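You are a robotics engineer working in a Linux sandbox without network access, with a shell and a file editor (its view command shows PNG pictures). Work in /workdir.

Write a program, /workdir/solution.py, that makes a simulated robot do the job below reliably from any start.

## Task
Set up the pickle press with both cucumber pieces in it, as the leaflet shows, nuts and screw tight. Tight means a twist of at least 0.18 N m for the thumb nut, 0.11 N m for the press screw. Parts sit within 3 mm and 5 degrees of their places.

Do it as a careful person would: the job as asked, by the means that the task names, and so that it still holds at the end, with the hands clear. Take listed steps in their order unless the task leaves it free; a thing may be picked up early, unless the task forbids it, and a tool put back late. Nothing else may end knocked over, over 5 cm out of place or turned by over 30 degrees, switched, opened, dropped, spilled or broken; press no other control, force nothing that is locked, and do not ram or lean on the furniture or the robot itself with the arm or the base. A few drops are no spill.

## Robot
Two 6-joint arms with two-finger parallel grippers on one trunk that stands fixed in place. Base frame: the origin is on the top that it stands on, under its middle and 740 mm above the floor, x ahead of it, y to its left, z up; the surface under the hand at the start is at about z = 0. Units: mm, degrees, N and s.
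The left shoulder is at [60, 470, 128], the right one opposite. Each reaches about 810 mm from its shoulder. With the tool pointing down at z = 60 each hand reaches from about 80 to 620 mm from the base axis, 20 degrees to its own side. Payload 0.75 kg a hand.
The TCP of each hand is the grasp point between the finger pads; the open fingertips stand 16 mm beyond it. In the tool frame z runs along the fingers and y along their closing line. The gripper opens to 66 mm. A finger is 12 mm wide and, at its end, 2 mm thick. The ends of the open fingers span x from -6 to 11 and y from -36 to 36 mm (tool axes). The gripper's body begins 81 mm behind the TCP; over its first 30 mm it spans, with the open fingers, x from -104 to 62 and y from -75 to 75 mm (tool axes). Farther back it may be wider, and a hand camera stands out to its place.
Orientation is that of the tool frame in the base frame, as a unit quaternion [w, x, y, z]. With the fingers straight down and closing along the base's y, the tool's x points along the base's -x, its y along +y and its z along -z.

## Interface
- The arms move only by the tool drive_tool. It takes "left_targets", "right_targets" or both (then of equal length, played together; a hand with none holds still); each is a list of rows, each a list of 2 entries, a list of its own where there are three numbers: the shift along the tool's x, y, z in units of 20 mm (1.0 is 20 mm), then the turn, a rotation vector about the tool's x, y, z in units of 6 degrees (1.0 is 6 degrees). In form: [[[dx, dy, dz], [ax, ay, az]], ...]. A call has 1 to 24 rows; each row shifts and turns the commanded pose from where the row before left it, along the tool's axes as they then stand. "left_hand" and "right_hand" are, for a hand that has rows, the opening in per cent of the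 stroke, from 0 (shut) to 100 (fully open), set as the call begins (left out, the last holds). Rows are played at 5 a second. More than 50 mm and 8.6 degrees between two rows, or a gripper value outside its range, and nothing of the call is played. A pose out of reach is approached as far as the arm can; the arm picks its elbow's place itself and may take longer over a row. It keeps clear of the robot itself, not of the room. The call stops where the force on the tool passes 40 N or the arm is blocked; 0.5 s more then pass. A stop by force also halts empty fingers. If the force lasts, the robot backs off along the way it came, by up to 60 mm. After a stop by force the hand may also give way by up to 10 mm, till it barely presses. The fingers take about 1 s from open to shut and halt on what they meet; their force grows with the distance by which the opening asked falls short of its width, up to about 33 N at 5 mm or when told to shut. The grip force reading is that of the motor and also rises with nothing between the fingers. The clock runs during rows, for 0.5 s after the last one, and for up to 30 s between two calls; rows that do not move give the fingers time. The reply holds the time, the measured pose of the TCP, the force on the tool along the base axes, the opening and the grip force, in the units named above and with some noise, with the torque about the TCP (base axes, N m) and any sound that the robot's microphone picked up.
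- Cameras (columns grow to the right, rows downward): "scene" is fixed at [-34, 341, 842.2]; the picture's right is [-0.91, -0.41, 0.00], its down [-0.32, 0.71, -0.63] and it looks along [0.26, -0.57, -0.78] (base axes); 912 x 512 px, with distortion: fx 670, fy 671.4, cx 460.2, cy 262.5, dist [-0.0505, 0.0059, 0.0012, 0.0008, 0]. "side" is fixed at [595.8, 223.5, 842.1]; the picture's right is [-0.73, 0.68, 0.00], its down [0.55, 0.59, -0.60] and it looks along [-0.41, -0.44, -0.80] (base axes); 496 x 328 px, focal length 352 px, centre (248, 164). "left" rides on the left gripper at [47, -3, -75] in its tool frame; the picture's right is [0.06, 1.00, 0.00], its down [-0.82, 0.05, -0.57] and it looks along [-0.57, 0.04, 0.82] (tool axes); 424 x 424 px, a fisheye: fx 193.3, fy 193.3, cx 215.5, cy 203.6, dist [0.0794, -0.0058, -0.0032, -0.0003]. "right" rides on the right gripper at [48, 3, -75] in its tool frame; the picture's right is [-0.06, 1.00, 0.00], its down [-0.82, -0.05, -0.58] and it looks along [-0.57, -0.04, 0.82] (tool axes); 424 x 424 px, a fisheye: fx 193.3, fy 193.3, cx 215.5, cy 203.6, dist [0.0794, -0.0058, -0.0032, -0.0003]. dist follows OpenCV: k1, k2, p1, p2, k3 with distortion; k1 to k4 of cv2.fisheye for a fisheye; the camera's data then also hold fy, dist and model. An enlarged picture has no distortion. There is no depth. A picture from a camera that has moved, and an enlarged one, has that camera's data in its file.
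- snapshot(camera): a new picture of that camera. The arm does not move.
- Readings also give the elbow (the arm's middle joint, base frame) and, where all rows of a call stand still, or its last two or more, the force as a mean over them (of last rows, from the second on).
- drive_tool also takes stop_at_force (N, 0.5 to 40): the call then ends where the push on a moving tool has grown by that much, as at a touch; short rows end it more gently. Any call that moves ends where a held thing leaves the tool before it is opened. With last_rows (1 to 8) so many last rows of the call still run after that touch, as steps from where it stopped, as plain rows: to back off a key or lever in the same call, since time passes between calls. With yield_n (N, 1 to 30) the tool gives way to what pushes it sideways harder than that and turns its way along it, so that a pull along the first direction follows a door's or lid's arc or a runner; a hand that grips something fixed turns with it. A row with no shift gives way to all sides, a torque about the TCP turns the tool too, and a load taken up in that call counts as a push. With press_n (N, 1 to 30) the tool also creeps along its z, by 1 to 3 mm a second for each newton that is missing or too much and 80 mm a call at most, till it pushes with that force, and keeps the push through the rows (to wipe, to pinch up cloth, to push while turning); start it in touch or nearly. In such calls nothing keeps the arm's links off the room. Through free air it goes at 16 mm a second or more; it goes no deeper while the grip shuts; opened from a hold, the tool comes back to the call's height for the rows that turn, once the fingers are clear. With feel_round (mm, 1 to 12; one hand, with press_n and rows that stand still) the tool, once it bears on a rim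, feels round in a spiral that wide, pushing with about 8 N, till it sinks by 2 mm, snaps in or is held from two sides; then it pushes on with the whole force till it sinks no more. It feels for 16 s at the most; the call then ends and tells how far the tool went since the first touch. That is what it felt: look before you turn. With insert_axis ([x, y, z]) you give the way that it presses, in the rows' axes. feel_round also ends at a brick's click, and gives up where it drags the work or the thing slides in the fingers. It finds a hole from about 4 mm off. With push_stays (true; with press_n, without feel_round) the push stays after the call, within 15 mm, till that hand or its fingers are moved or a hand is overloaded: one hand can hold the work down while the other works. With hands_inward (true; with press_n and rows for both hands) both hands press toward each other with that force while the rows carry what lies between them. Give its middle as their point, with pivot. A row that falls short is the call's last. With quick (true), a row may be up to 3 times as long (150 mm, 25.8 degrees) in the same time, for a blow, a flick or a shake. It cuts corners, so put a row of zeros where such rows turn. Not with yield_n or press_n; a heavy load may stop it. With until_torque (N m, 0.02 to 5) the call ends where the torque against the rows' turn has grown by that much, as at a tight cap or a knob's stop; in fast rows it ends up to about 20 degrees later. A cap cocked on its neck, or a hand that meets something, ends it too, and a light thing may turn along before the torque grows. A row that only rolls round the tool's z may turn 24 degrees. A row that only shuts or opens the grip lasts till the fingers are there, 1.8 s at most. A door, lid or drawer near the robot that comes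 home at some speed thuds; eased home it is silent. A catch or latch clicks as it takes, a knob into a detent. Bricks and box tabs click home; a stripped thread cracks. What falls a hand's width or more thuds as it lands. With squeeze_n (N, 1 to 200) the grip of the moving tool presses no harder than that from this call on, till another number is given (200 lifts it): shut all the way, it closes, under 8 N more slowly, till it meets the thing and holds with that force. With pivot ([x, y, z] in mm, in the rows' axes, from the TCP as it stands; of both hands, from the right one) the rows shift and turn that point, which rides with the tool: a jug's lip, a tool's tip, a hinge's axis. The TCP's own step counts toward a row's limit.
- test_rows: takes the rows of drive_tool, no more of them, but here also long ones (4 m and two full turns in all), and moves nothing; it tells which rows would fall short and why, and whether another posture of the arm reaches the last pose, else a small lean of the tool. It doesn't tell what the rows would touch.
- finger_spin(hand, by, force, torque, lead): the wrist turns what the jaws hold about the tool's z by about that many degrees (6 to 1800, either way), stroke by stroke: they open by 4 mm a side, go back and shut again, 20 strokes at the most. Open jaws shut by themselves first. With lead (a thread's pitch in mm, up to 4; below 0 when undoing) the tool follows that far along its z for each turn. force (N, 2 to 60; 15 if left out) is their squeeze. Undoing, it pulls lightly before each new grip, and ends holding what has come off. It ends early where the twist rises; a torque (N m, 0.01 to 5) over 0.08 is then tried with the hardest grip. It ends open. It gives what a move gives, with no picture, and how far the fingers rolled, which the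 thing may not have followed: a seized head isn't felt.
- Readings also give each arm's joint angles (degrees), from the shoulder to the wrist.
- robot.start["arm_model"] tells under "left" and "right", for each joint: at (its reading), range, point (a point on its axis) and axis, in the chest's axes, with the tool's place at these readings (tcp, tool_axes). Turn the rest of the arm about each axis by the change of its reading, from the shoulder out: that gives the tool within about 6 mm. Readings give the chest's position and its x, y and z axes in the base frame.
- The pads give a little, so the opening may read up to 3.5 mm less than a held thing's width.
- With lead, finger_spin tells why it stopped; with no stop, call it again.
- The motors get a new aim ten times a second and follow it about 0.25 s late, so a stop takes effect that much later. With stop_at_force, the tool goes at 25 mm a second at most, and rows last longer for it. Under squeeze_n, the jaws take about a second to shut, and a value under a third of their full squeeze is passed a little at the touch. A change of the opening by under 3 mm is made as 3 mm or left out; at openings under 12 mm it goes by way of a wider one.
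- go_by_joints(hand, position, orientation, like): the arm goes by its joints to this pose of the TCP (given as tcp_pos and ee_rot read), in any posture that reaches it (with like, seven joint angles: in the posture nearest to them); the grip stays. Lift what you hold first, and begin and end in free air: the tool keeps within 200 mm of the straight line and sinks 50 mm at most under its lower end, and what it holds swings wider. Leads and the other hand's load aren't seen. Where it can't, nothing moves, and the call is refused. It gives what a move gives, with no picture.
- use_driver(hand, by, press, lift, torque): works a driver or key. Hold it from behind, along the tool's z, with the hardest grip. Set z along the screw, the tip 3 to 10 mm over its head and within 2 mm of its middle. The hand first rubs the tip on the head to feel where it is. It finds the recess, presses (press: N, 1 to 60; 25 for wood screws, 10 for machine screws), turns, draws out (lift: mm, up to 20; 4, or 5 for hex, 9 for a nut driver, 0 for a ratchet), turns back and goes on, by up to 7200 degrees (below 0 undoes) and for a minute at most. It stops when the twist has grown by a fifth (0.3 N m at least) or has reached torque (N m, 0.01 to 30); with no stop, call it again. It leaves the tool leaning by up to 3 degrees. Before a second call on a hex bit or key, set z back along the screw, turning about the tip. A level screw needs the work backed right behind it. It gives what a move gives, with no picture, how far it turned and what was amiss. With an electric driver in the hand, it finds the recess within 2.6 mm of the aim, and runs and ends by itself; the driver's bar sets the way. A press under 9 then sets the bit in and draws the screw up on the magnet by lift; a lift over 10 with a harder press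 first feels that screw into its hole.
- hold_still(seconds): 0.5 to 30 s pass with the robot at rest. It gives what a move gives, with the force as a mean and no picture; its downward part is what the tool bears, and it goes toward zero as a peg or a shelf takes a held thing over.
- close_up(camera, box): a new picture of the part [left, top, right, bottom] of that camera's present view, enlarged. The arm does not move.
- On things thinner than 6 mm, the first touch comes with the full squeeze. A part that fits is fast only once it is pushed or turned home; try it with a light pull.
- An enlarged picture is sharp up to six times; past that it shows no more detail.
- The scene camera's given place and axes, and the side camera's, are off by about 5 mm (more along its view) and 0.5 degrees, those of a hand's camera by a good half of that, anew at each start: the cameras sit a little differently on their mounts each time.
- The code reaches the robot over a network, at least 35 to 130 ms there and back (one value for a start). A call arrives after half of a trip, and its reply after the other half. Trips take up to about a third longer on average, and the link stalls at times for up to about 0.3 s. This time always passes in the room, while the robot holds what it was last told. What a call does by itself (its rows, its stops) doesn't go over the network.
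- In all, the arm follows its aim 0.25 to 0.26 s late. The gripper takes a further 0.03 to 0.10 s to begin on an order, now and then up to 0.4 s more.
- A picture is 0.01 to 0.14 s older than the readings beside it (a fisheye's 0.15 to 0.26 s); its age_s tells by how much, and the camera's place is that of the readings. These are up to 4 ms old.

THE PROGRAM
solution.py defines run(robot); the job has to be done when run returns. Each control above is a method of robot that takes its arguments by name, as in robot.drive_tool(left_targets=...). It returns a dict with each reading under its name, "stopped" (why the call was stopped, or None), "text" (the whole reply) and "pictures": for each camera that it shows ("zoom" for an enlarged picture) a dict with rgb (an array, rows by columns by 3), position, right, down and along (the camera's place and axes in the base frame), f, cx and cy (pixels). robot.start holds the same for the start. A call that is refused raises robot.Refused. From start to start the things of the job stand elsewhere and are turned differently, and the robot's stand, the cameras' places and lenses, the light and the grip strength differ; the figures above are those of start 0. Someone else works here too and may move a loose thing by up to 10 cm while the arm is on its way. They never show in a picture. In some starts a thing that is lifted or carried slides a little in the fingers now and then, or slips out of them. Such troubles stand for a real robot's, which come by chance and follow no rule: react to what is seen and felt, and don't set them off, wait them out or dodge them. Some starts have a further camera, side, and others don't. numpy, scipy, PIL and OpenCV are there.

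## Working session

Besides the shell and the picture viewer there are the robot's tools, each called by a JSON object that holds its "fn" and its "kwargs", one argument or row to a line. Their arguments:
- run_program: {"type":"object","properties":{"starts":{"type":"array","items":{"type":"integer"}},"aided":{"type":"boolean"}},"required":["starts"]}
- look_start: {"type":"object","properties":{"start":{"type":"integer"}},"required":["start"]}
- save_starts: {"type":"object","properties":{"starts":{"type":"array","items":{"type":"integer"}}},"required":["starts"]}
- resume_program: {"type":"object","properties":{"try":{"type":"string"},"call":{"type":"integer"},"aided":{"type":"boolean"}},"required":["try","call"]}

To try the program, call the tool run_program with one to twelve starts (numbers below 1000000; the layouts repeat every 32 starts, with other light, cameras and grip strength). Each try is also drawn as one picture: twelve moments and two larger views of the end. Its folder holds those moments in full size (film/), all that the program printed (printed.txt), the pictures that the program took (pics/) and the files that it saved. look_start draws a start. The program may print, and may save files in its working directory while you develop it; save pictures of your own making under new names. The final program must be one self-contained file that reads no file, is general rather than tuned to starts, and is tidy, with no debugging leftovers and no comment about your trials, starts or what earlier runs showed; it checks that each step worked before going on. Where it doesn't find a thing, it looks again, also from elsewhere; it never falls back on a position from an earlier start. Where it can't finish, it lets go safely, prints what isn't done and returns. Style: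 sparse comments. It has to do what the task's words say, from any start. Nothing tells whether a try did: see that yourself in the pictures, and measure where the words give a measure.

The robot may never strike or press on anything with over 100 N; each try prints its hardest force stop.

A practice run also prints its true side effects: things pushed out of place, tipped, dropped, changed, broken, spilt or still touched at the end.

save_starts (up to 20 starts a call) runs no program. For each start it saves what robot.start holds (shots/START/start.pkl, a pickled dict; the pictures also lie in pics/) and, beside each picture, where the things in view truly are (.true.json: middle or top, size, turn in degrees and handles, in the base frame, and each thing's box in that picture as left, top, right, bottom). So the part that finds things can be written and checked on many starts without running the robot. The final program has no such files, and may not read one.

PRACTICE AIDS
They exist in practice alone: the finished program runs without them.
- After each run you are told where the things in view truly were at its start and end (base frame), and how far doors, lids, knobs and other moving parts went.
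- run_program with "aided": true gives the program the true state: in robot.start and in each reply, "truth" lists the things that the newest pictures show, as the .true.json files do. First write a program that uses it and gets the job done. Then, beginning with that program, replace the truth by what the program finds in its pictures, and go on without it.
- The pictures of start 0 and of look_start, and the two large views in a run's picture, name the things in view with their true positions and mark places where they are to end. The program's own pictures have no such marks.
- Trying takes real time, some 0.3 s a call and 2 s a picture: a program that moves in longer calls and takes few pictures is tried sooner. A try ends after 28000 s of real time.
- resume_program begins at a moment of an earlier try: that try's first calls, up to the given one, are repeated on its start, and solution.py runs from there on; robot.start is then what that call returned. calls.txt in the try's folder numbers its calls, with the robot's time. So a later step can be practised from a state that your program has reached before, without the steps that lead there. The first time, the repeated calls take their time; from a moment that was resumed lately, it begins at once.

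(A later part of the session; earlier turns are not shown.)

View /tmp/a.png

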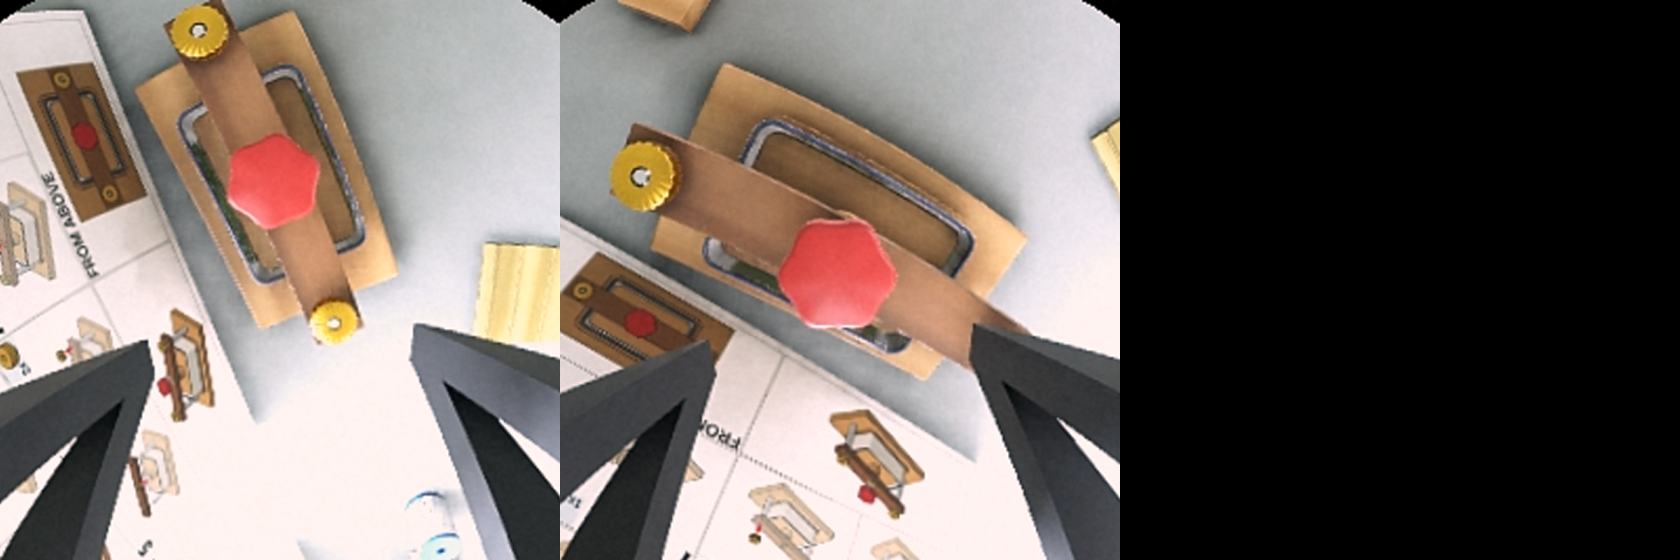

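```bash
cd /workdir; wc -l src/*.py; cat src/90_steps.py
```

```text
  263 src/10_geom.py
  208 src/20_parts.py
  147 src/30_fit.py
  128 src/40_find.py
  307 src/50_arm.py
  120 src/60_survey.py
  176 src/70_plan.py
  322 src/80_handle.py
  109 src/85_thread.py
  154 src/90_steps.py
 1934 total


# ---------------------------------------------------------------- the leaflet's steps

class Job(Turner):
    def one(self, kind):
        return self.room.all(kind)[0]

    def built(self, kind):
        return [t for t in self.placed if t.kind == kind]

    def seat_dish(self):
        dish = self.one("dish")

        def put(arm, grip, place):
            self.build_in(arm, grip, place, 25, SEAT_TOP - SEAT_Z, FAIR * (0.9, 0.9, 1, 1, 1, 0.6), 8)
            self.let_go(arm, grip, 18)
            off = self.check(arm, dish, place)
            return norm(off[:2]) < 2.8 and off[2] < 3 and norm(off[3:]) < 2.5

        self.bring(dish, lambda: halves(self.room.frame.T @ shift(z=SEAT_Z)), put)

    def lies_flat(self, arm, piece):
        """Looks at a piece that should lie on the floor of the dish, and tells whether it does."""
        dish = self.one("dish")
        sunk = shift(z=dish.p[2] + DISH_FLOOR + CUCUMBER_R - piece.p[2]) @ piece.T
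        self.check(arm, piece, inv(self.room.frame.T) @ sunk, ROLLED)
        x, y, z = apply(inv(dish.T), piece.p)
        return abs(x) < 20 and abs(y) < 30 and z < DISH_FLOOR + CUCUMBER_R + 5

    def make_room(self, piece):
        """Closed fingers roll a piece from the middle of the dish to its wall, or they would dig into it with the next."""
        dish = self.one("dish")
        for _ in range(4):
            x, y, _ = apply(inv(dish.T), piece.p)
            side = np.copysign(1, y)
            if abs(y) > 14:
                return
            poses = [(cost, pinch(x, y - 22 * side, DISH_FLOOR + 18, flip, lean)) for flip in (0, 180) for lean, cost in LEANS]
            _, arm, G = min(((cost + awkwardness(arm, dish.T @ G, 0, [piece, dish]), arm, G)
                             for arm in self.arms for cost, G in poses), key=lambda o: o[0])
            self.use(arm)
            arm.travel(arm.within_reach(dish.T @ shift(z=HOVER) @ G), OPEN, still=4)
            self.follow_frame([arm.look()])
            arm.go(dish.T @ shift(z=38) @ G, opening=0, still=5)
            arm.settle(dish.T @ shift(z=35) @ G, FAIR * 1.6)
            arm.go(dish.T @ G, dish.T @ shift(y=27 * side - y) @ G, pace=6, learn=False)
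            arm.lift(HOVER, learn=False)
            piece.T = pose(dish.T[:3, 1] * (22 * side - y)) @ piece.T
            self.lies_flat(arm, piece)
        raise Failed("the first cucumber piece leaves no room for the second")

    def load_cucumbers(self):
        dish, pieces = self.one("dish"), self.room.all("cucumber")

        def goals():
            sides = [-np.copysign(1, apply(inv(dish.T), t.p)[1]) for t in self.built("cucumber")] or [-1, 1]
            return [dish.T @ shift(0, 17 * s, DISH_FLOOR + CUCUMBER_R + 4) @ turn(x=s * roll) @ turn(z=flip) @ turn(y=90)
                    for s in sides for roll in (10, 24, 38) for flip in (0, 180)]

        def put(arm, grip, place):
            piece = arm.held
            self.build_in(arm, grip, place, 62, 46, FAIR * 1.6, 14)
            y = apply(inv(dish.T), piece.p)[1]
            arm.go(pose(dish.T[:3, 1] * (np.copysign(21, y) - y)) @ arm.T, learn=False)
            self.let_go(arm, grip, 5)
            well = self.lies_flat(arm, piece)
            self.placed = [t for t in self.placed if t not in pieces or self.lies_flat(arm, t)]
            return well

        for piece in pieces * 2:
            if piece not in self.placed:
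                for first in self.built("cucumber"):
                    self.make_room(first)
                self.bring(piece, goals, put)
        if len(self.built("cucumber")) < len(pieces):
            raise Failed("the cucumber pieces do not stay in the dish")

    def lay_lid(self):
        dish, lid = self.one("dish"), self.one("lid")
        self.guide = dish

        def put(arm, grip, place):
            self.build_in(arm, grip, place, 35, 17, FAIR, 6, 25)
            arm.settle(shift(*between(lid.T, self.room.frame.T @ place)[:2]) @ arm.T, FINE)
            self.let_go(arm, grip)
            off = self.check(arm, lid, place)
            return norm(off[:2]) < 2.2 and off[2] < 4 and norm(off[3:]) < 5

        self.bring(lid, lambda: halves(dish.T @ shift(z=DISH_FLOOR + 2 * CUCUMBER_R)), put)

    def fit_yoke(self):
        yoke, self.guide = self.one("yoke"), None

        def put(arm, grip, place):
            self.build_in(arm, grip, place, 55, STUD_TOP - SHOULDER_Z, FINE * (1.2, 1.2, 1, 0.7, 0.7, 0.17), 12)
            self.let_go(arm, grip)
            off = self.check(arm, yoke, place)
            return norm(off[:2]) < 3 and off[2] < 3 and norm(off[3:]) < 3

        self.bring(yoke, lambda: halves(self.room.frame.T @ shift(z=SHOULDER_Z)), put)

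    def tighten_nuts(self):
        frame = self.room.frame
        for nut in self.room.all("nut"):
            def goals():
                sides = [-np.copysign(1, apply(inv(frame.T), t.p)[0]) for t in self.built("nut")] or [-1, 1]
                return [frame.T @ flat(POST_X * s, 0, NUT_START, yaw) for s in sides for yaw in range(0, 360, 45)]

            def put(arm, grip, place):
                self.build_in(arm, grip, place, 30, STUD_TOP - NUT_START, FINE * 1.2, 4.5, 20)
                return self.fasten(arm, grip, nut, place)

            self.bring(nut, goals, put)

    def tighten_screw(self):
        screw, yoke = self.one("screw"), self.one("yoke")
        self.guide = yoke

        def put(arm, grip, place):
            self.build_in(arm, grip, place, 20, 4.5, FINE * (1.2, 1.2, 1, 2, 2, 2), 2.5)
            return self.fasten(arm, grip, screw, place)

        self.bring(screw, lambda: [yoke.T @ flat(0, 0, SCREW_START - SHOULDER_Z, yaw) for yaw in range(0, 360, 15)], put)

    def abandon(self):
        """Puts down what a hand still holds and takes the hands away."""
        for arm in self.arms:
            try:
                if arm.held:
                    self.put_down(arm, arm.grip)
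                arm.held = None
                arm.fingers(OPEN)
                arm.go(arm.within_reach(arm.T @ shift(z=-30)), learn=False)
                self.park(arm)
            except (Failed, Retry, self.robot.Refused) as error:
                print(f"The {arm.name} hand could not be taken away: {error}.")


def run(robot):
    job = Job(robot)
    steps = [("find the parts", job.survey), ("seat the dish", job.seat_dish), ("lay in the cucumbers", job.load_cucumbers),
             ("lay on the lid", job.lay_lid), ("fit the yoke", job.fit_yoke), ("tighten the nuts", job.tighten_nuts),
             ("tighten the press screw", job.tighten_screw)]
    for done, (_, step) in enumerate(steps):
        try:
            step()
        except (Failed, robot.Refused) as error:
            print(f"Stopped: {error}. Not done: {', '.join(name for name, _ in steps[done:])}.")
            job.abandon()
            return
    for arm in job.arms:
        job.park(arm)
    print("The pickle press is set up.")
```

```bash
cd /workdir; cat src/80_handle.py
```

```text
# ---------------------------------------------------------------- picking and placing

IN_HAND = vec(1.5, 0.8, 0.8, 1.0, 1.5, 1.5)
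SLID = vec(6, 1.0, 6, 4, 12, 4)
FOLLOW = vec(6, 6, 1.5, 0.3, 0.3, 3)
SEATED, ROLLED, ASKEW = vec(3, 3, 0.5, 0.3, 0.3, 3), vec(8, 8, 3, 4, 4, 8), vec(6, 6, 6, 5, 5, 6)
LEDGES = {"board": 9, "dish": DISH_FLOOR, "lid": 8, "frame": BASE_TOP}
TRIALS = ((0, 0), (0, 0), (1, 1), (-1, -1), (1, -1), (-1, 1))


class Handler(Survey):
    """Takes parts from where they lie to where they belong."""

    def __init__(self, robot):
        super().__init__(robot)
        self.placed, self.guide = [], None

    def other(self, arm):
        return self.arms[self.arms[0] is arm]

    def use(self, arm):
        self.park(self.other(arm))

    def refit(self, views, thing, guesses=None, axes=np.eye(3)):
        """Fits the thing anew from guesses (pose, spread, reach); a later one has to do clearly better to count."""
        best, others = None, self.room.without(thing)
        for T, sigma, reach in guesses or [(thing.T, thing.sigma, 8)]:
            trial = Thing(thing.kind, T, sigma)
            trial.axes = axes
            fit(views, [trial], np.geomspace(reach, 1.1, 2 + int(np.log2(reach))), others)
            if trial.support > 0.45 and trial.seen > (1.15 * best.seen if best else 11):
                best = trial
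                if best.support > 0.85 and best.seen > 25:
                    break
        if best:
            thing.T, thing.support, thing.seen = best.T, best.support, best.seen
        return bool(best)

    def spot(self, thing, views, area):
        """Looks for a loose part in these views; a small one may also lie on top of something else."""
        others = self.room.without(thing)
        bases = [t for t in others if t.kind in LEDGES and thing.kind in ("cucumber", "nut", "screw")]
        for base in [None] + bases:
            floor = base.p[2] + LEDGES[base.kind] if base else 0
            for found in find(thing.kind, views, others, around(base.p, 125) if base else area, floor, fallen=True):
                middle = apply(found.T, found.skin()).mean(0)
                borne = not base or base.distance(vec(*middle[:2], floor)) < 2
                if found.support > 0.5 and borne and all(t.distance(middle) > 3 for t in others):
                    thing.T, thing.sigma = found.T, found.sigma
                    return True
        return False

    def search(self, thing, arm):
        """Looks for a part that has gone: near its last place first, then all over the table."""
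        for yaw in (0, 70, -70):
            T = arm.vantage(thing.p * (1, 1, 0), 240, yaw)
            if T is not None:
                arm.travel(T, OPEN, still=4)
                if self.spot(thing, [arm.look()], around(thing.p, 200)):
                    return
        for lookouts, seeker in itertools.product((LOOKOUTS, MORE_LOOKOUTS), (arm, self.other(arm))):
            self.use(seeker)
            if self.spot(thing, self.look_round(seeker, lookouts), TABLE):
                return
        raise Failed(f"the {thing.kind} was not found")

    def refresh(self, view, but):
        """Follows the loose things in a view that may have been moved."""
        for thing in self.room.without(self.room.frame, *self.placed, *but):
            if view.shows(view.project(apply(thing.T, thing.skin()))).mean() > 0.7 and apart(view.T, thing.T) < 260:
                trial = Thing(thing.kind, thing.T, thing.sigma)
                fit([view], [trial], (4, 2), self.room.without(thing))
                if trial.support < 0.35:
                    self.spot(thing, [view], around(thing.p, 140))

    def close_look(self, arm, thing):
        wide = arm.look()
        return [wide, arm.magnify(wide, apply(thing.T, thing.skin()))]

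    def approach(self, arm, thing, G):
        """Looks at a part from just short of the hand's pose on it, and returns that pose."""
        self.use(arm)
        planned = thing.T
        arm.travel(arm.within_reach(thing.T @ G @ shift(z=-HOVER)), OPEN, still=4)
        views = self.close_look(arm, thing)
        if not self.refit(views, thing):
            if not self.spot(thing, views[:1], around(thing.p, 150)):
                self.search(thing, arm)
            raise Retry
        self.refresh(views[0], [thing])
        if thing.kind == "nut":
            thing.T = right_way(views[1], thing)
        if apart(planned, thing.T) > 6 or angle(planned[:3, 2], thing.T[:3, 2]) > 45:
            raise Retry
        return thing.T @ G

    def drag(self, thing):
        """Where no grip has room, the fingertips bear on the part and draw it into the open."""
        arm, G, way = dragging(self.arms, self.room, thing)
        T = self.approach(arm, thing, G)
        arm.go(shift(z=12) @ T, opening=20)
        arm.go(shift(z=-12) @ T, way @ shift(z=-12) @ T, pace=8, learn=False)
        arm.lift(HOVER, learn=False)
        thing.T = way @ thing.T

    def pick(self, arm, thing, grip):
        T = self.approach(arm, thing, grip.G)
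        if awkwardness(arm, T, grip.opening, [thing]) == np.inf:
            raise Retry
        above = arm.within_reach(T @ shift(z=-min(HOVER, apply(thing.T, thing.skin())[:, 2].max() - T[2, 3] + 22)))
        arm.go(above, opening=grip.opening)
        arm.settle(above, vec(1.5, 1.5, 6, 2, 2, 2), 3)
        free = arm.go(T, pace=15) and norm(between(arm.T, T)[:3]) < 9
        if not (free and (arm.settle(T, vec(1.4, 1.4, 2, 2, 2, 2), 2) or arm.sink(T))):
            arm.failures.append(T)
            arm.go(arm.within_reach(T @ shift(z=-HOVER)), learn=False)
            raise Retry
        arm.fingers(0, squeeze_n=200)
        if not self.holds(arm, grip):
            arm.failures.append(T)
            self.let_go(arm, grip)
            raise Retry
        inside = inv(arm.T) @ thing.T
        inside[1, 3] -= apply(inside, grip.G[:3, 3])[1]
        arm.held, arm.grip, arm.grasp = thing, grip, inv(inside)
        if thing in self.placed:
            self.placed.remove(thing)

    @staticmethod
    def holds(arm, grip):
        return grip.width - 8 < arm.width < grip.width + 5

    def let_go(self, arm, grip, room=12.0):
        """Opens the fingers and draws them off the part."""
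        arm.held = None
        arm.fingers(max(grip.width, arm.width) + room)
        arm.go(arm.within_reach(arm.T @ shift(z=-HOVER)), pace=25, learn=False)

    def lose(self, arm, grip):
        thing = arm.held
        arm.held = None
        arm.fingers(OPEN)
        self.search(thing, arm)
        raise Retry

    def measure_grasp(self, arm, views, firm=True):
        """Takes from the views how the part sits in the fingers, where it may have slid or pivoted."""
        thing = arm.held
        pivoted = [(arm.T @ shift(z=4) @ turn(y=by) @ shift(z=-4) @ inv(arm.grasp), SLID, 10) for by in (0, -12, 12, -24, 24)]
        seen = self.refit(views, thing, [(thing.T, IN_HAND, 3)] * firm + pivoted, arm.T[:3, :3])
        arm.grasp = inv(thing.T) @ arm.T
        return seen

    def inspect(self, arm, grip):
        """Makes sure of the part in the fingers; returns the wide and the enlarged view."""
        views = self.close_look(arm, arm.held)
        if not self.measure_grasp(arm, views) and grip.width < 8:
            self.lose(arm, grip)
        return views

    def witness(self, arm, own):
        """A hand cannot see a held part lean toward its camera, so the other hand looks from the side."""
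        other = self.other(arm)
        self.room.hands = [Thing("hand", arm.T, solids=HULL)]
        T = other.vantage(self.guide.p + (0, 0, 35), 130, slant=45, offset=-25)
        if T is not None:
            other.travel(T, OPEN, still=4)
            self.side_look(other, arm, own)
            self.park(other)
            arm.read(other.reply)
        self.room.hands = []

    def side_look(self, other, arm, own):
        thing, guide = arm.held, self.guide
        arm.read(other.reply)
        own.q = arm.q
        own.place()
        wide = other.look()
        close = other.magnify(wide, np.vstack([apply(thing.T, thing.skin()), guide.p]))
        for view in (wide, close):
            view.mask |= view.hand_mask(arm.T, arm.width)
        seen = Thing(guide.kind, guide.T, FOLLOW)
        fit([wide, close], [seen], (10, 6, 3, 1.5, 1.1), self.room.without(guide))
        if seen.support > 0.45:
            close.lay_onto(guide, seen.T)
            self.measure_grasp(arm, [own, close], firm=False)

    def carry(self, arm, grip, goal, height, aside=0.0):
        """Takes the held part to this height over a goal, aside so as not to hide it."""
        arm.lift(12, pace=15, learn=False, still=1)
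        if self.holds(arm, grip):
            arm.travel(arm.leaning(shift(z=height) @ goal @ arm.grasp @ shift(-aside)), still=4)
        if not self.holds(arm, grip):
            self.lose(arm, grip)

    def lower(self, arm, goal, entry, tolerance):
        """Lets the part down to its goal, lined up where it enters, this much higher; gives the height that is left."""
        T, thing = goal @ arm.grasp, arm.held
        tip = apply(inv(arm.grasp), (0, 0, SCREW_TIP * (thing.kind == "screw")))
        over = shift(z=max(entry + 5, thing.p[2] - goal[2, 3])) @ T
        arm.go(*[over] * bool(apart(over, arm.T) > 5), shift(z=entry + 5) @ T, pace=15)
        arm.settle(shift(z=entry + 4) @ T, tolerance, tip=tip)
        if arm.sink(shift(z=max(entry - 6, -1.5)) @ T, tip, 3) and entry > 8:
            if entry > 12:
                arm.go(shift(z=-1) @ T, pace=6, learn=False)
            arm.sink(shift(z=-1) @ T, tip, 3)
        return thing.p[2] - goal[2, 3]

    def move_frame(self, change):
        for thing in [self.room.frame] + self.placed:
            thing.T = change @ thing.T

    def follow(self, views, mark, guess, support, seen=0):
        """Refits a part of the press; where it fits well, all that is built goes along."""
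        before = mark.T
        sure = self.refit(views, mark, [(guess, FOLLOW, 6)]) and mark.support > support and mark.seen > seen
        change, mark.T = mark.T @ inv(before), before
        if sure:
            self.move_frame(change)
        return sure

    def follow_frame(self, views):
        """Takes the frame, and a guide on it, as this hand sees them; tells whether the frame is where it was."""
        sure = self.follow(views, self.room.frame, self.room.frame.T, 0.68, 20)
        if self.guide:
            self.follow(views, self.guide, self.guide.T, 0.45)
        return sure

    def find_frame(self, arm):
        """Looks for the frame from above, with a free hand."""
        frame, arm = self.room.frame, self.other(arm) if arm.held else arm
        self.use(arm)
        for yaw, sway in ((0, 0), (65, 16), (-65, -16), (-20, 20), (20, -20)):
            T = arm.vantage(frame.p, 280, yaw, sway)
            if T is not None:
                arm.travel(T, OPEN, still=4)
                view = arm.look()
                if self.follow([view], frame, scan(view, frame, self.room.without(frame), 120, 4, range(-48, 49, 4)), 0.68, 90):
                    return
        raise Failed("the press frame was not found again")

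    def hover(self, arm, grip, place, height, aside):
        """Holds the part over its place on the frame, and measures both."""
        frame, thing = self.room.frame, arm.held
        for again in (False, True):
            self.carry(arm, grip, frame.T @ place, height, aside)
            wide, close = self.inspect(arm, grip)
            if self.follow_frame([wide] + ([arm.magnify(wide, apply(frame.T @ place, thing.skin()))] if aside else [])) or again:
                break
            self.find_frame(arm)
            self.use(arm)
        if thing.kind == "screw":
            self.witness(arm, close)

    def build_in(self, arm, grip, place, height, entry, tolerance, near=3.0, aside=0.0):
        """Takes the held part down to its place on the frame, lifting it to look anew where it catches."""
        thing, planned = arm.held, self.room.frame.T @ place @ grip.G
        for ahead, across in TRIALS:
            self.hover(arm, grip, place, height, aside)
            goal = self.room.frame.T @ place
            changed = (np.abs(between(planned, goal @ arm.grasp)) > (12, 12, 12, 5, 5, 8)).any()
            if changed and awkwardness(arm, goal @ arm.grasp, arm.width, self.room.all(thing.kind)) == np.inf:
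                break
            offset = apply(turn(z=heading(-arm.T[:3, 0])), (ahead, across, 0))
            left = self.lower(arm, pose(offset) @ goal, entry, tolerance)
            if not self.holds(arm, grip):
                self.lose(arm, grip)
            if left < near:
                return
        self.put_down(arm, grip)
        raise Retry

    def check(self, arm, thing, place, sigma=SEATED):
        """Looks at a part that has been set down, and tells how far off its place on the frame it lies."""
        arm.go(arm.within_reach(shift(z=20) @ arm.T), opening=OPEN, still=4)
        views = self.close_look(arm, thing)
        if not self.follow_frame(views[:1]):
            self.find_frame(arm)
        goal = self.room.frame.T @ place
        if not self.refit(views, thing, [(goal, sigma, 8), (thing.T, ASKEW, 12)]):
            self.search(thing, arm)
        return between(goal, thing.T)

    def set_aside(self, arm, grip, goal):
        thing = arm.held
        self.carry(arm, grip, goal, 25)
        self.refresh(arm.look(), [thing])
        self.lower(arm, goal, 2, ROUGH)
        self.let_go(arm, grip)
        thing.T = goal

    def put_down(self, arm, grip):
        """Sets the held part on a free spot of the table."""
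        thing, spots = arm.held, []
        for cost, spot in free_spots(self.room, thing):
            cost += awkwardness(arm, spot @ arm.grasp, grip.opening, [thing])
            spots += [(cost, spot)] * int(cost < np.inf)
            if len(spots) > 30:
                break
        if not spots:
            raise Failed(f"there is no room to put the {thing.kind} down")
        self.set_aside(arm, grip, min(spots, key=lambda s: s[0])[1])

    def bring(self, thing, goals, put):
        """Moves the thing until put, which sets it down and checks it, is content."""
        for _ in range(16):
            try:
                move = plan(self.arms, self.room, thing, goals())
                if move.cost == np.inf:
                    self.drag(thing)
                    continue
                self.pick(move.arm, thing, move.grip)
                if not move.final:
                    self.set_aside(move.arm, move.grip, move.goal)
                elif put(move.arm, move.grip, inv(self.room.frame.T) @ move.goal):
                    self.placed.append(thing)
                    return
            except Retry:
                continue
        raise Failed(f"the {thing.kind} could not be put in its place")
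```

```bash
cd /workdir; cat src/85_thread.py; cat src/30_fit.py; cat /tmp/t6.py
```

```text
# ---------------------------------------------------------------- turning threads

SWEEP, ROLL_STIFFNESS, TIGHT = 162.0, 0.19, 0.32
PAD = vec(1.5, 0, 11)  # off the tool's axis, toward the pads' middle, or they squeeze a round part out
ON_THREAD = vec(3, 3, 1.5, 0.3, 0.3, 0.1)

# The pads' height when the part is home and its growth with the part's, the fingers' opening,
# the part's width over its flats, its pitch, its height when home, and how the arm bears down to keep the frame put.
Thread = namedtuple("Thread", "level rise opening width pitch home press")
THREADS = {"nut": Thread(NUT_END + 10.5, 0.6, 44, 25.9, 1.25, NUT_END, 0.7),
           "screw": Thread(SCREW_END, 0.9, 58, 39.4, 4.0, SCREW_END, 1.8)}


class Turner(Handler):
    """Runs a nut or screw down its thread, stroke by stroke."""

    def height(self, thing):
        """How far the part has still to go down."""
        return thing.p[2] - self.room.frame.p[2] - THREADS[thing.kind].home

    def axle(self, arm, thing, roll):
        """The hand's pose on the part, as upright as the arm can reach."""
        thread = THREADS[thing.kind]
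        middle = vec(*thing.p[:2], self.room.frame.p[2] + thread.level + thread.rise * self.height(thing))
        for lean in range(0, 16, 2):
            T = flat(*middle, heading(middle - arm.shoulder)) @ turn(y=-lean) @ DOWN @ shift(z=-PAD[2])
            if arm.reaches(shift(z=4) @ T, 2):
                break
        return T @ turn(z=roll - arm.rig.solve(T)[5]) @ shift(-PAD[0])

    @staticmethod
    def seated(arm, thing):
        return -0.9 < arm.width - THREADS[thing.kind].width < 6

    def sight(self, arm, thing):
        """Finds the part on its thread; where it has moved, the frame has gone with it."""
        view, before = arm.look(), flat(*thing.p, 0)
        scanned = scan(view, Thing(thing.kind, before), (), 18, 1.5)
        seen = self.refit([view], thing, [(before, ON_THREAD, 4), (scanned, ON_THREAD, 3)])
        self.move_frame(shift(*(thing.p - before[:3, 3])[:2]))
        return seen

    def regrip(self, arm, thing, roll, squeeze, pull=(0, 0, 0)):
        """Opens, rolls the hand back, looks where the part is and takes it again."""
        opening, loose = THREADS[thing.kind].opening, vec(4, 4, 3.5, 4, 4, 9)
        if not arm.aim_known or (np.abs(arm.miss(self.axle(arm, thing, arm.q[5]), PAD)[0]) > loose).any():
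            arm.fingers(opening)
            arm.regain_aim()
            arm.settle(self.axle(arm, thing, arm.q[5]), loose, 3, PAD)
        arm.drive(arm.resting_rows() + [STILL] + arm.rolling_rows(roll - arm.aim[5]) + [STILL], opening)
        if not self.sight(arm, thing):
            return False
        arm.settle(self.axle(arm, thing, arm.q[5]), vec(1.5, 1.5, 2.5, 2, 2, 9), 4, PAD)
        arm.drive(arm.resting_rows() + [STILL] * 3, 0, squeeze_n=squeeze)
        return arm.drive(arm.resting_rows(THREADS[thing.kind].press, pull) + [STILL]) and self.seated(arm, thing)

    def homeward(self):
        """A slight pull that keeps the strokes from walking the loose frame away."""
        drift = (self.room.frame.p - self.room.home) * (1, 1, 0)
        return -drift / max(3.5, norm(drift) / 2.7)

    def stroke(self, arm, thing):
        """One sweep of the wrist, slower near the end of the thread; tells whether it met resistance."""
        begin, pitch = arm.q[5], THREADS[thing.kind].pitch
        free = arm.drive(arm.rolling_rows(SWEEP - arm.aim[5], 14 if self.height(thing) < pitch + 1 else 23.5), until_torque=0.12)
        thing.T = shift(z=pitch * (begin - arm.q[5]) / 360) @ thing.T
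        return not free and self.seated(arm, thing)

    def tighten(self, arm, thing):
        """Turns on by small steps until the wrist feels the twist; tells whether it did."""
        felt, slack = 0.0, arm.aim[5] - arm.q[5]
        while arm.aim[5] < 60 and arm.drive(arm.rolling_rows((1.5 * TIGHT - felt) / ROLL_STIFFNESS)) and self.seated(arm, thing):
            felt = max(0, arm.twist + ROLL_STIFFNESS * (arm.aim[5] - arm.q[5] - slack)) / 2
            if felt > TIGHT:
                return True
        return False

    def straddle(self, arm, thing):
        """Brings the open fingers down beside a part that sits on its thread."""
        self.use(arm)
        arm.travel(arm.within_reach(self.axle(arm, thing, -SWEEP) @ shift(z=-HOVER)), OPEN, still=4)
        return self.sight(arm, thing) and arm.go(self.axle(arm, thing, -SWEEP), pace=15)

    def screw_down(self, arm, thing):
        """Turns the part until it is tight; tells whether it came to that."""
        for count in range(12 * self.straddle(arm, thing)):
            if not any(self.regrip(arm, thing, -SWEEP, 12, self.homeward()) for _ in range(2)):
                break
            if self.stroke(arm, thing) or count > 8:
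                if any(self.regrip(arm, thing, 0, 200) for _ in range(2)) and self.tighten(arm, thing):
                    return True
        return False

    def fasten(self, arm, grip, thing, place):
        """Lets go of a part at the start of its thread and runs it home; tells whether it stayed on the thread."""
        tight = False
        for tries in itertools.count():
            self.let_go(arm, grip, 18)
            place = shift(z=thing.p[2] - (self.room.frame.T @ place)[2, 3]) @ place
            if norm(self.check(arm, thing, place, ON_THREAD)[:2]) > 6 or self.height(thing) < -6:
                return False
            if tight and self.height(thing) < 4:
                return True
            if tries == 6:
                raise Failed(f"the {thing.kind} does not get tight")
            arm = min(self.arms, key=lambda a: norm(a.shoulder - thing.p))
            tight = self.screw_down(arm, thing)


# ---------------------------------------------------------------- fitting outlines to pictures

def hidden(P, origin, thing, others):
    """Which points lie behind something, seen from origin."""
    d = origin - P
    steps = np.minimum(np.geomspace(2.5, 160, 26)[None, :], norm(d, axis=1)[:, None])
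    Q = P[:, None] + unit(d)[:, None] * steps[..., None]
    out = thing.distance(Q).min(1) < -1.0
    for other in others:
        if other is not thing and other.distance(P).min() < 160:
            out |= other.distance(Q).min(1) < 0.5
    return out


def strength(profile, look, step, width):
    """How much the colours along each search line look like the wanted edge, place by place."""
    lag = int(round((1 if look in ("steel", "tip", "bead", "dark", "hole") else 1.5) / step))
    rise = np.roll(profile, -lag, 1) - np.roll(profile, lag, 1)
    rise /= np.clip(profile.mean((1, 2), keepdims=True) / 120, 0.5, 1)
    if look in ("steel", "tip"):
        return norm(rise, axis=2) * 0.6
    rise = rise @ np.float32(LOOKS[look])
    if look == "bead":
        half, at = np.round(np.maximum(width, 2) / 2 / step).astype(int)[:, None], np.arange(rise.shape[1])
        inner, outer = (np.take_along_axis(rise, (at + s * half) % len(at), 1) for s in (-1, 1))
        return 1.5 * np.sqrt(np.maximum(-inner, 0) * np.maximum(outer, 0))
    return rise


def match_edges(view, thing, reach, others):
    """Finds the thing's edges within reach (mm) of where its pose puts them."""
    mask = view.mask * (thing.kind != "fingers")
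    groups = [g for g in thing.edges(view.origin) if len(g[0]) and (g[3] != "tip" or reach < 3.1)]
    if not groups:
        return None
    local, tangent, outward = (np.vstack([g[k] for g in groups]) for k in range(3))
    group = np.concatenate([np.full(len(g[0]), k) for k, g in enumerate(groups)])
    P, R = apply(thing.T, local), thing.T[:3, :3]
    uv = view.project(P)
    keep = view.inside(uv)
    if keep.any():
        keep[keep] = (sample(mask, uv[keep][:, None])[:, 0] == 0) & ~hidden(P[keep], view.origin, thing, others)
    if keep.sum() < 4:
        return None
    local, P, uv, group = local[keep], P[keep], uv[keep], group[keep]
    along = (view.project(P + 0.1 * tangent[keep] @ R.T) - uv) * 10
    normal = unit(along[:, ::-1] * (1, -1))
    normal *= np.sign(((view.project(P + 0.1 * outward[keep] @ R.T) - uv) * normal).sum(1))[:, None]
    across = unit(np.cross(P - view.origin, tangent[keep] @ R.T))
    scale = norm(view.project(P + 0.1 * across) - uv, axis=1) * 10
    span = float(np.clip(reach * np.median(scale), 1.5, 70))
    step = 0.5 if span < 10 else 1.0
    pad = 3 + (1.6 * scale.max() if thing.kind == "dish" else 0)
    s = np.arange(-int((span + pad) / step), int((span + pad) / step) + 1) * step
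    lines = uv[:, None] + s[None, :, None] * normal[:, None]
    profile = sum(sample(view.rgb, lines + k * unit(along)[:, None]) for k in (-1, 0, 1)) / 3
    score = np.zeros(lines.shape[:2], np.float32)
    for k, g in enumerate(groups):
        if (group == k).any():
            score[group == k] = strength(profile[group == k], g[3], step, 3 * scale[group == k])
    peak = (score >= np.roll(score, 1, 1)) & (score > np.roll(score, -1, 1)) & (np.abs(s) <= span)
    peak &= view.inside(lines) & (sample(mask, lines) == 0)
    best = np.clip((score * peak * (1 - 0.5 * (s / span) ** 2)).argmax(1), 1, len(s) - 2)
    a, b, c = (score[np.arange(len(best)), best + k] for k in (-1, 0, 1))
    offset = s[best] + step * np.clip((a - c) / (2 * (a - 2 * b + c) - 1e-6), -0.5, 0.5)
    found = (b > 11) & peak[np.arange(len(best)), best]
    lobed = np.array([g[3] == "red" for g in groups])[group]
    noise, near = np.hypot(0.9, scale * np.where(lobed, LOBES, 0.3)), np.hypot(1, scale * np.where(lobed, LOBES, 0.8))
    return dict(view=view, thing=thing, local=local, target=uv + offset[:, None] * normal, normal=normal,
                found=found, scale=scale, span=span, noise=noise, near=near, group=group)


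def scan(view, thing, others, reach, step, yaws=(0,)):
    """The thing's pose, shifted and turned on its floor, in which its edges best meet those of the picture."""
    groups = [g for g in thing.edges(view.origin) if g[3] in LOOKS]
    local, outward = (np.vstack([g[k] for g in groups]) for k in (0, 2))
    looks = np.vstack([np.tile(np.float32(LOOKS[g[3]]), (len(g[0]), 1)) for g in groups])
    keep = np.flatnonzero(~hidden(apply(thing.T, local), view.origin, thing, others))
    keep, best = keep[::1 + len(keep) // 70], (0, thing.T)
    shifts = np.mgrid[-reach:reach + 0.1:step, -reach:reach + 0.1:step, 0:1].reshape(3, -1).T
    for yaw in yaws if len(keep) else ():
        T = nudge(thing.T, vec(0, 0, 0, 0, 0, yaw))
        inner, outer = (view.project(apply(T, local[keep] + s * outward[keep]) + shifts[:, None]) for s in (-step, step))
        rise = ((sample(view.rgb, outer) - sample(view.rgb, inner)) * looks[keep]).sum(-1)
        score = (np.clip(rise, -10, 35) * (view.shows(inner) & view.shows(outer))).sum(1)
        best = max(best, (score.max(), pose(shifts[score.argmax()]) @ T), key=lambda b: b[0])
    return best[1]


def misses(m):
    return ((m["view"].project(apply(m["thing"].T, m["local"])) - m["target"]) * m["normal"]).sum(1)


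def fit(views, things, reaches, others=(), slack=None, calibrate=False):
    """Moves the things (and, if asked, the cameras) until their edges lie on those of the pictures."""
    rigs = list({id(v.rig): v.rig for v in views if v.rig}.values()) if calibrate else []
    loose = list(views) if slack is not None else []
    at, size = {}, 0
    for item in list(things) + loose + rigs:
        at[id(item)] = slice(size, size + (14 if isinstance(item, Rig) else 6))
        size = at[id(item)].stop
    begin = [t.T for t in things]
    sigma = np.concatenate([t.sigma for t in things] + [slack if v.rig else vec(5, 5, 5, 0.5, 0.5, 0.5) for v in loose]
                           + [r.sigma for r in rigs])
    axes = np.eye(size)
    for t in things:
        axes[at[id(t)], at[id(t)]] = np.kron(np.eye(2), t.axes)
    prior = axes @ np.diag(sigma ** -2.0) @ axes.T
    for reach in reaches:
        matches = [match_edges(v, t, reach, others) for v in views for t in things]
        matches = [m for m in matches if m]
        for narrow in (2, 3.5, 5):
            drift = np.concatenate([between(T, t.T) for T, t in zip(begin, things)] + [v.slack for v in loose]
                                   + [r.x - r.mean for r in rigs])
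            H, g = prior.copy(), prior @ drift
            by_rig = {id(v): v.rig.jacobian(v.q) for v in views if v.rig and calibrate}
            for m in matches:
                view, thing = m["view"], m["thing"]
                P = apply(thing.T, m["local"])
                uv, r = view.project(P), misses(m)
                pull = np.column_stack([((view.project(P + 0.05 * e) - uv) * m["normal"]).sum(1) * 20 for e in np.eye(3)])
                J = np.zeros((len(P), size))
                J[:, at[id(thing)]] = np.hstack([pull, np.radians(np.cross(P - thing.p, pull))])
                by_view = -np.hstack([pull, np.radians(np.cross(P - view.origin, pull))])
                if loose:
                    J[:, at[id(view)]] = by_view
                if id(view) in by_rig:
                    J[:, at[id(view.rig)]] = by_view @ by_rig[id(view)]
                w = m["found"] / (1 + (r / np.maximum(m["span"] / narrow, 0.6 * m["noise"])) ** 2) ** 2 / m["noise"] ** 2
                H += J.T @ (J * w[:, None])
                g += J.T @ (w * r)
            move = -np.linalg.solve(H, g)
            for t in things:
                t.T = nudge(t.T, move[at[id(t)]])
            for r in rigs:
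                r.x = r.x + move[at[id(r)]]
            for v in loose:
                v.slack = v.slack + move[at[id(v)]]
            for v in views:
                v.place()
    for t in things:
        good = [m["found"] & (np.abs(misses(m)) < m["near"]) for m in matches if m["thing"] is t]
        t.seen = int(sum(g.sum() for g in good))
        t.support = t.seen / max(1, sum(len(g) for g in good))
    return matches
import sys,re,os; sys.path.insert(0,'/workdir/dev')
from core import *
from core import _new
for run,n,F,D,p,h,t,s,vs in pickle.load(open('/tmp/cuc.pkl','rb')):
    vs=[_new(View,dict(d,rgb=np.float32(d['rgb']),rig=_new(Rig,d['rig']))) for d in vs]
    others=[Thing('frame',F),Thing('dish',D)]; x,y,z=apply(inv(D),p); res=[]
    for yy in (np.clip(y,-23,23),np.copysign(12,y)):
        c=Thing('cucumber',D@shift(0,yy,19)@turn(y=90),vec(8,8,0.1,0.1,0.1,4))
        fit(vs,[c],np.geomspace(8,1.1,5),others); res.append(f'{apply(inv(D),c.p)} {c.support:.2f}/{c.seen}')
    print(run[-3:],n,vec(x,y,z),s,'|',' | '.join(res))
```

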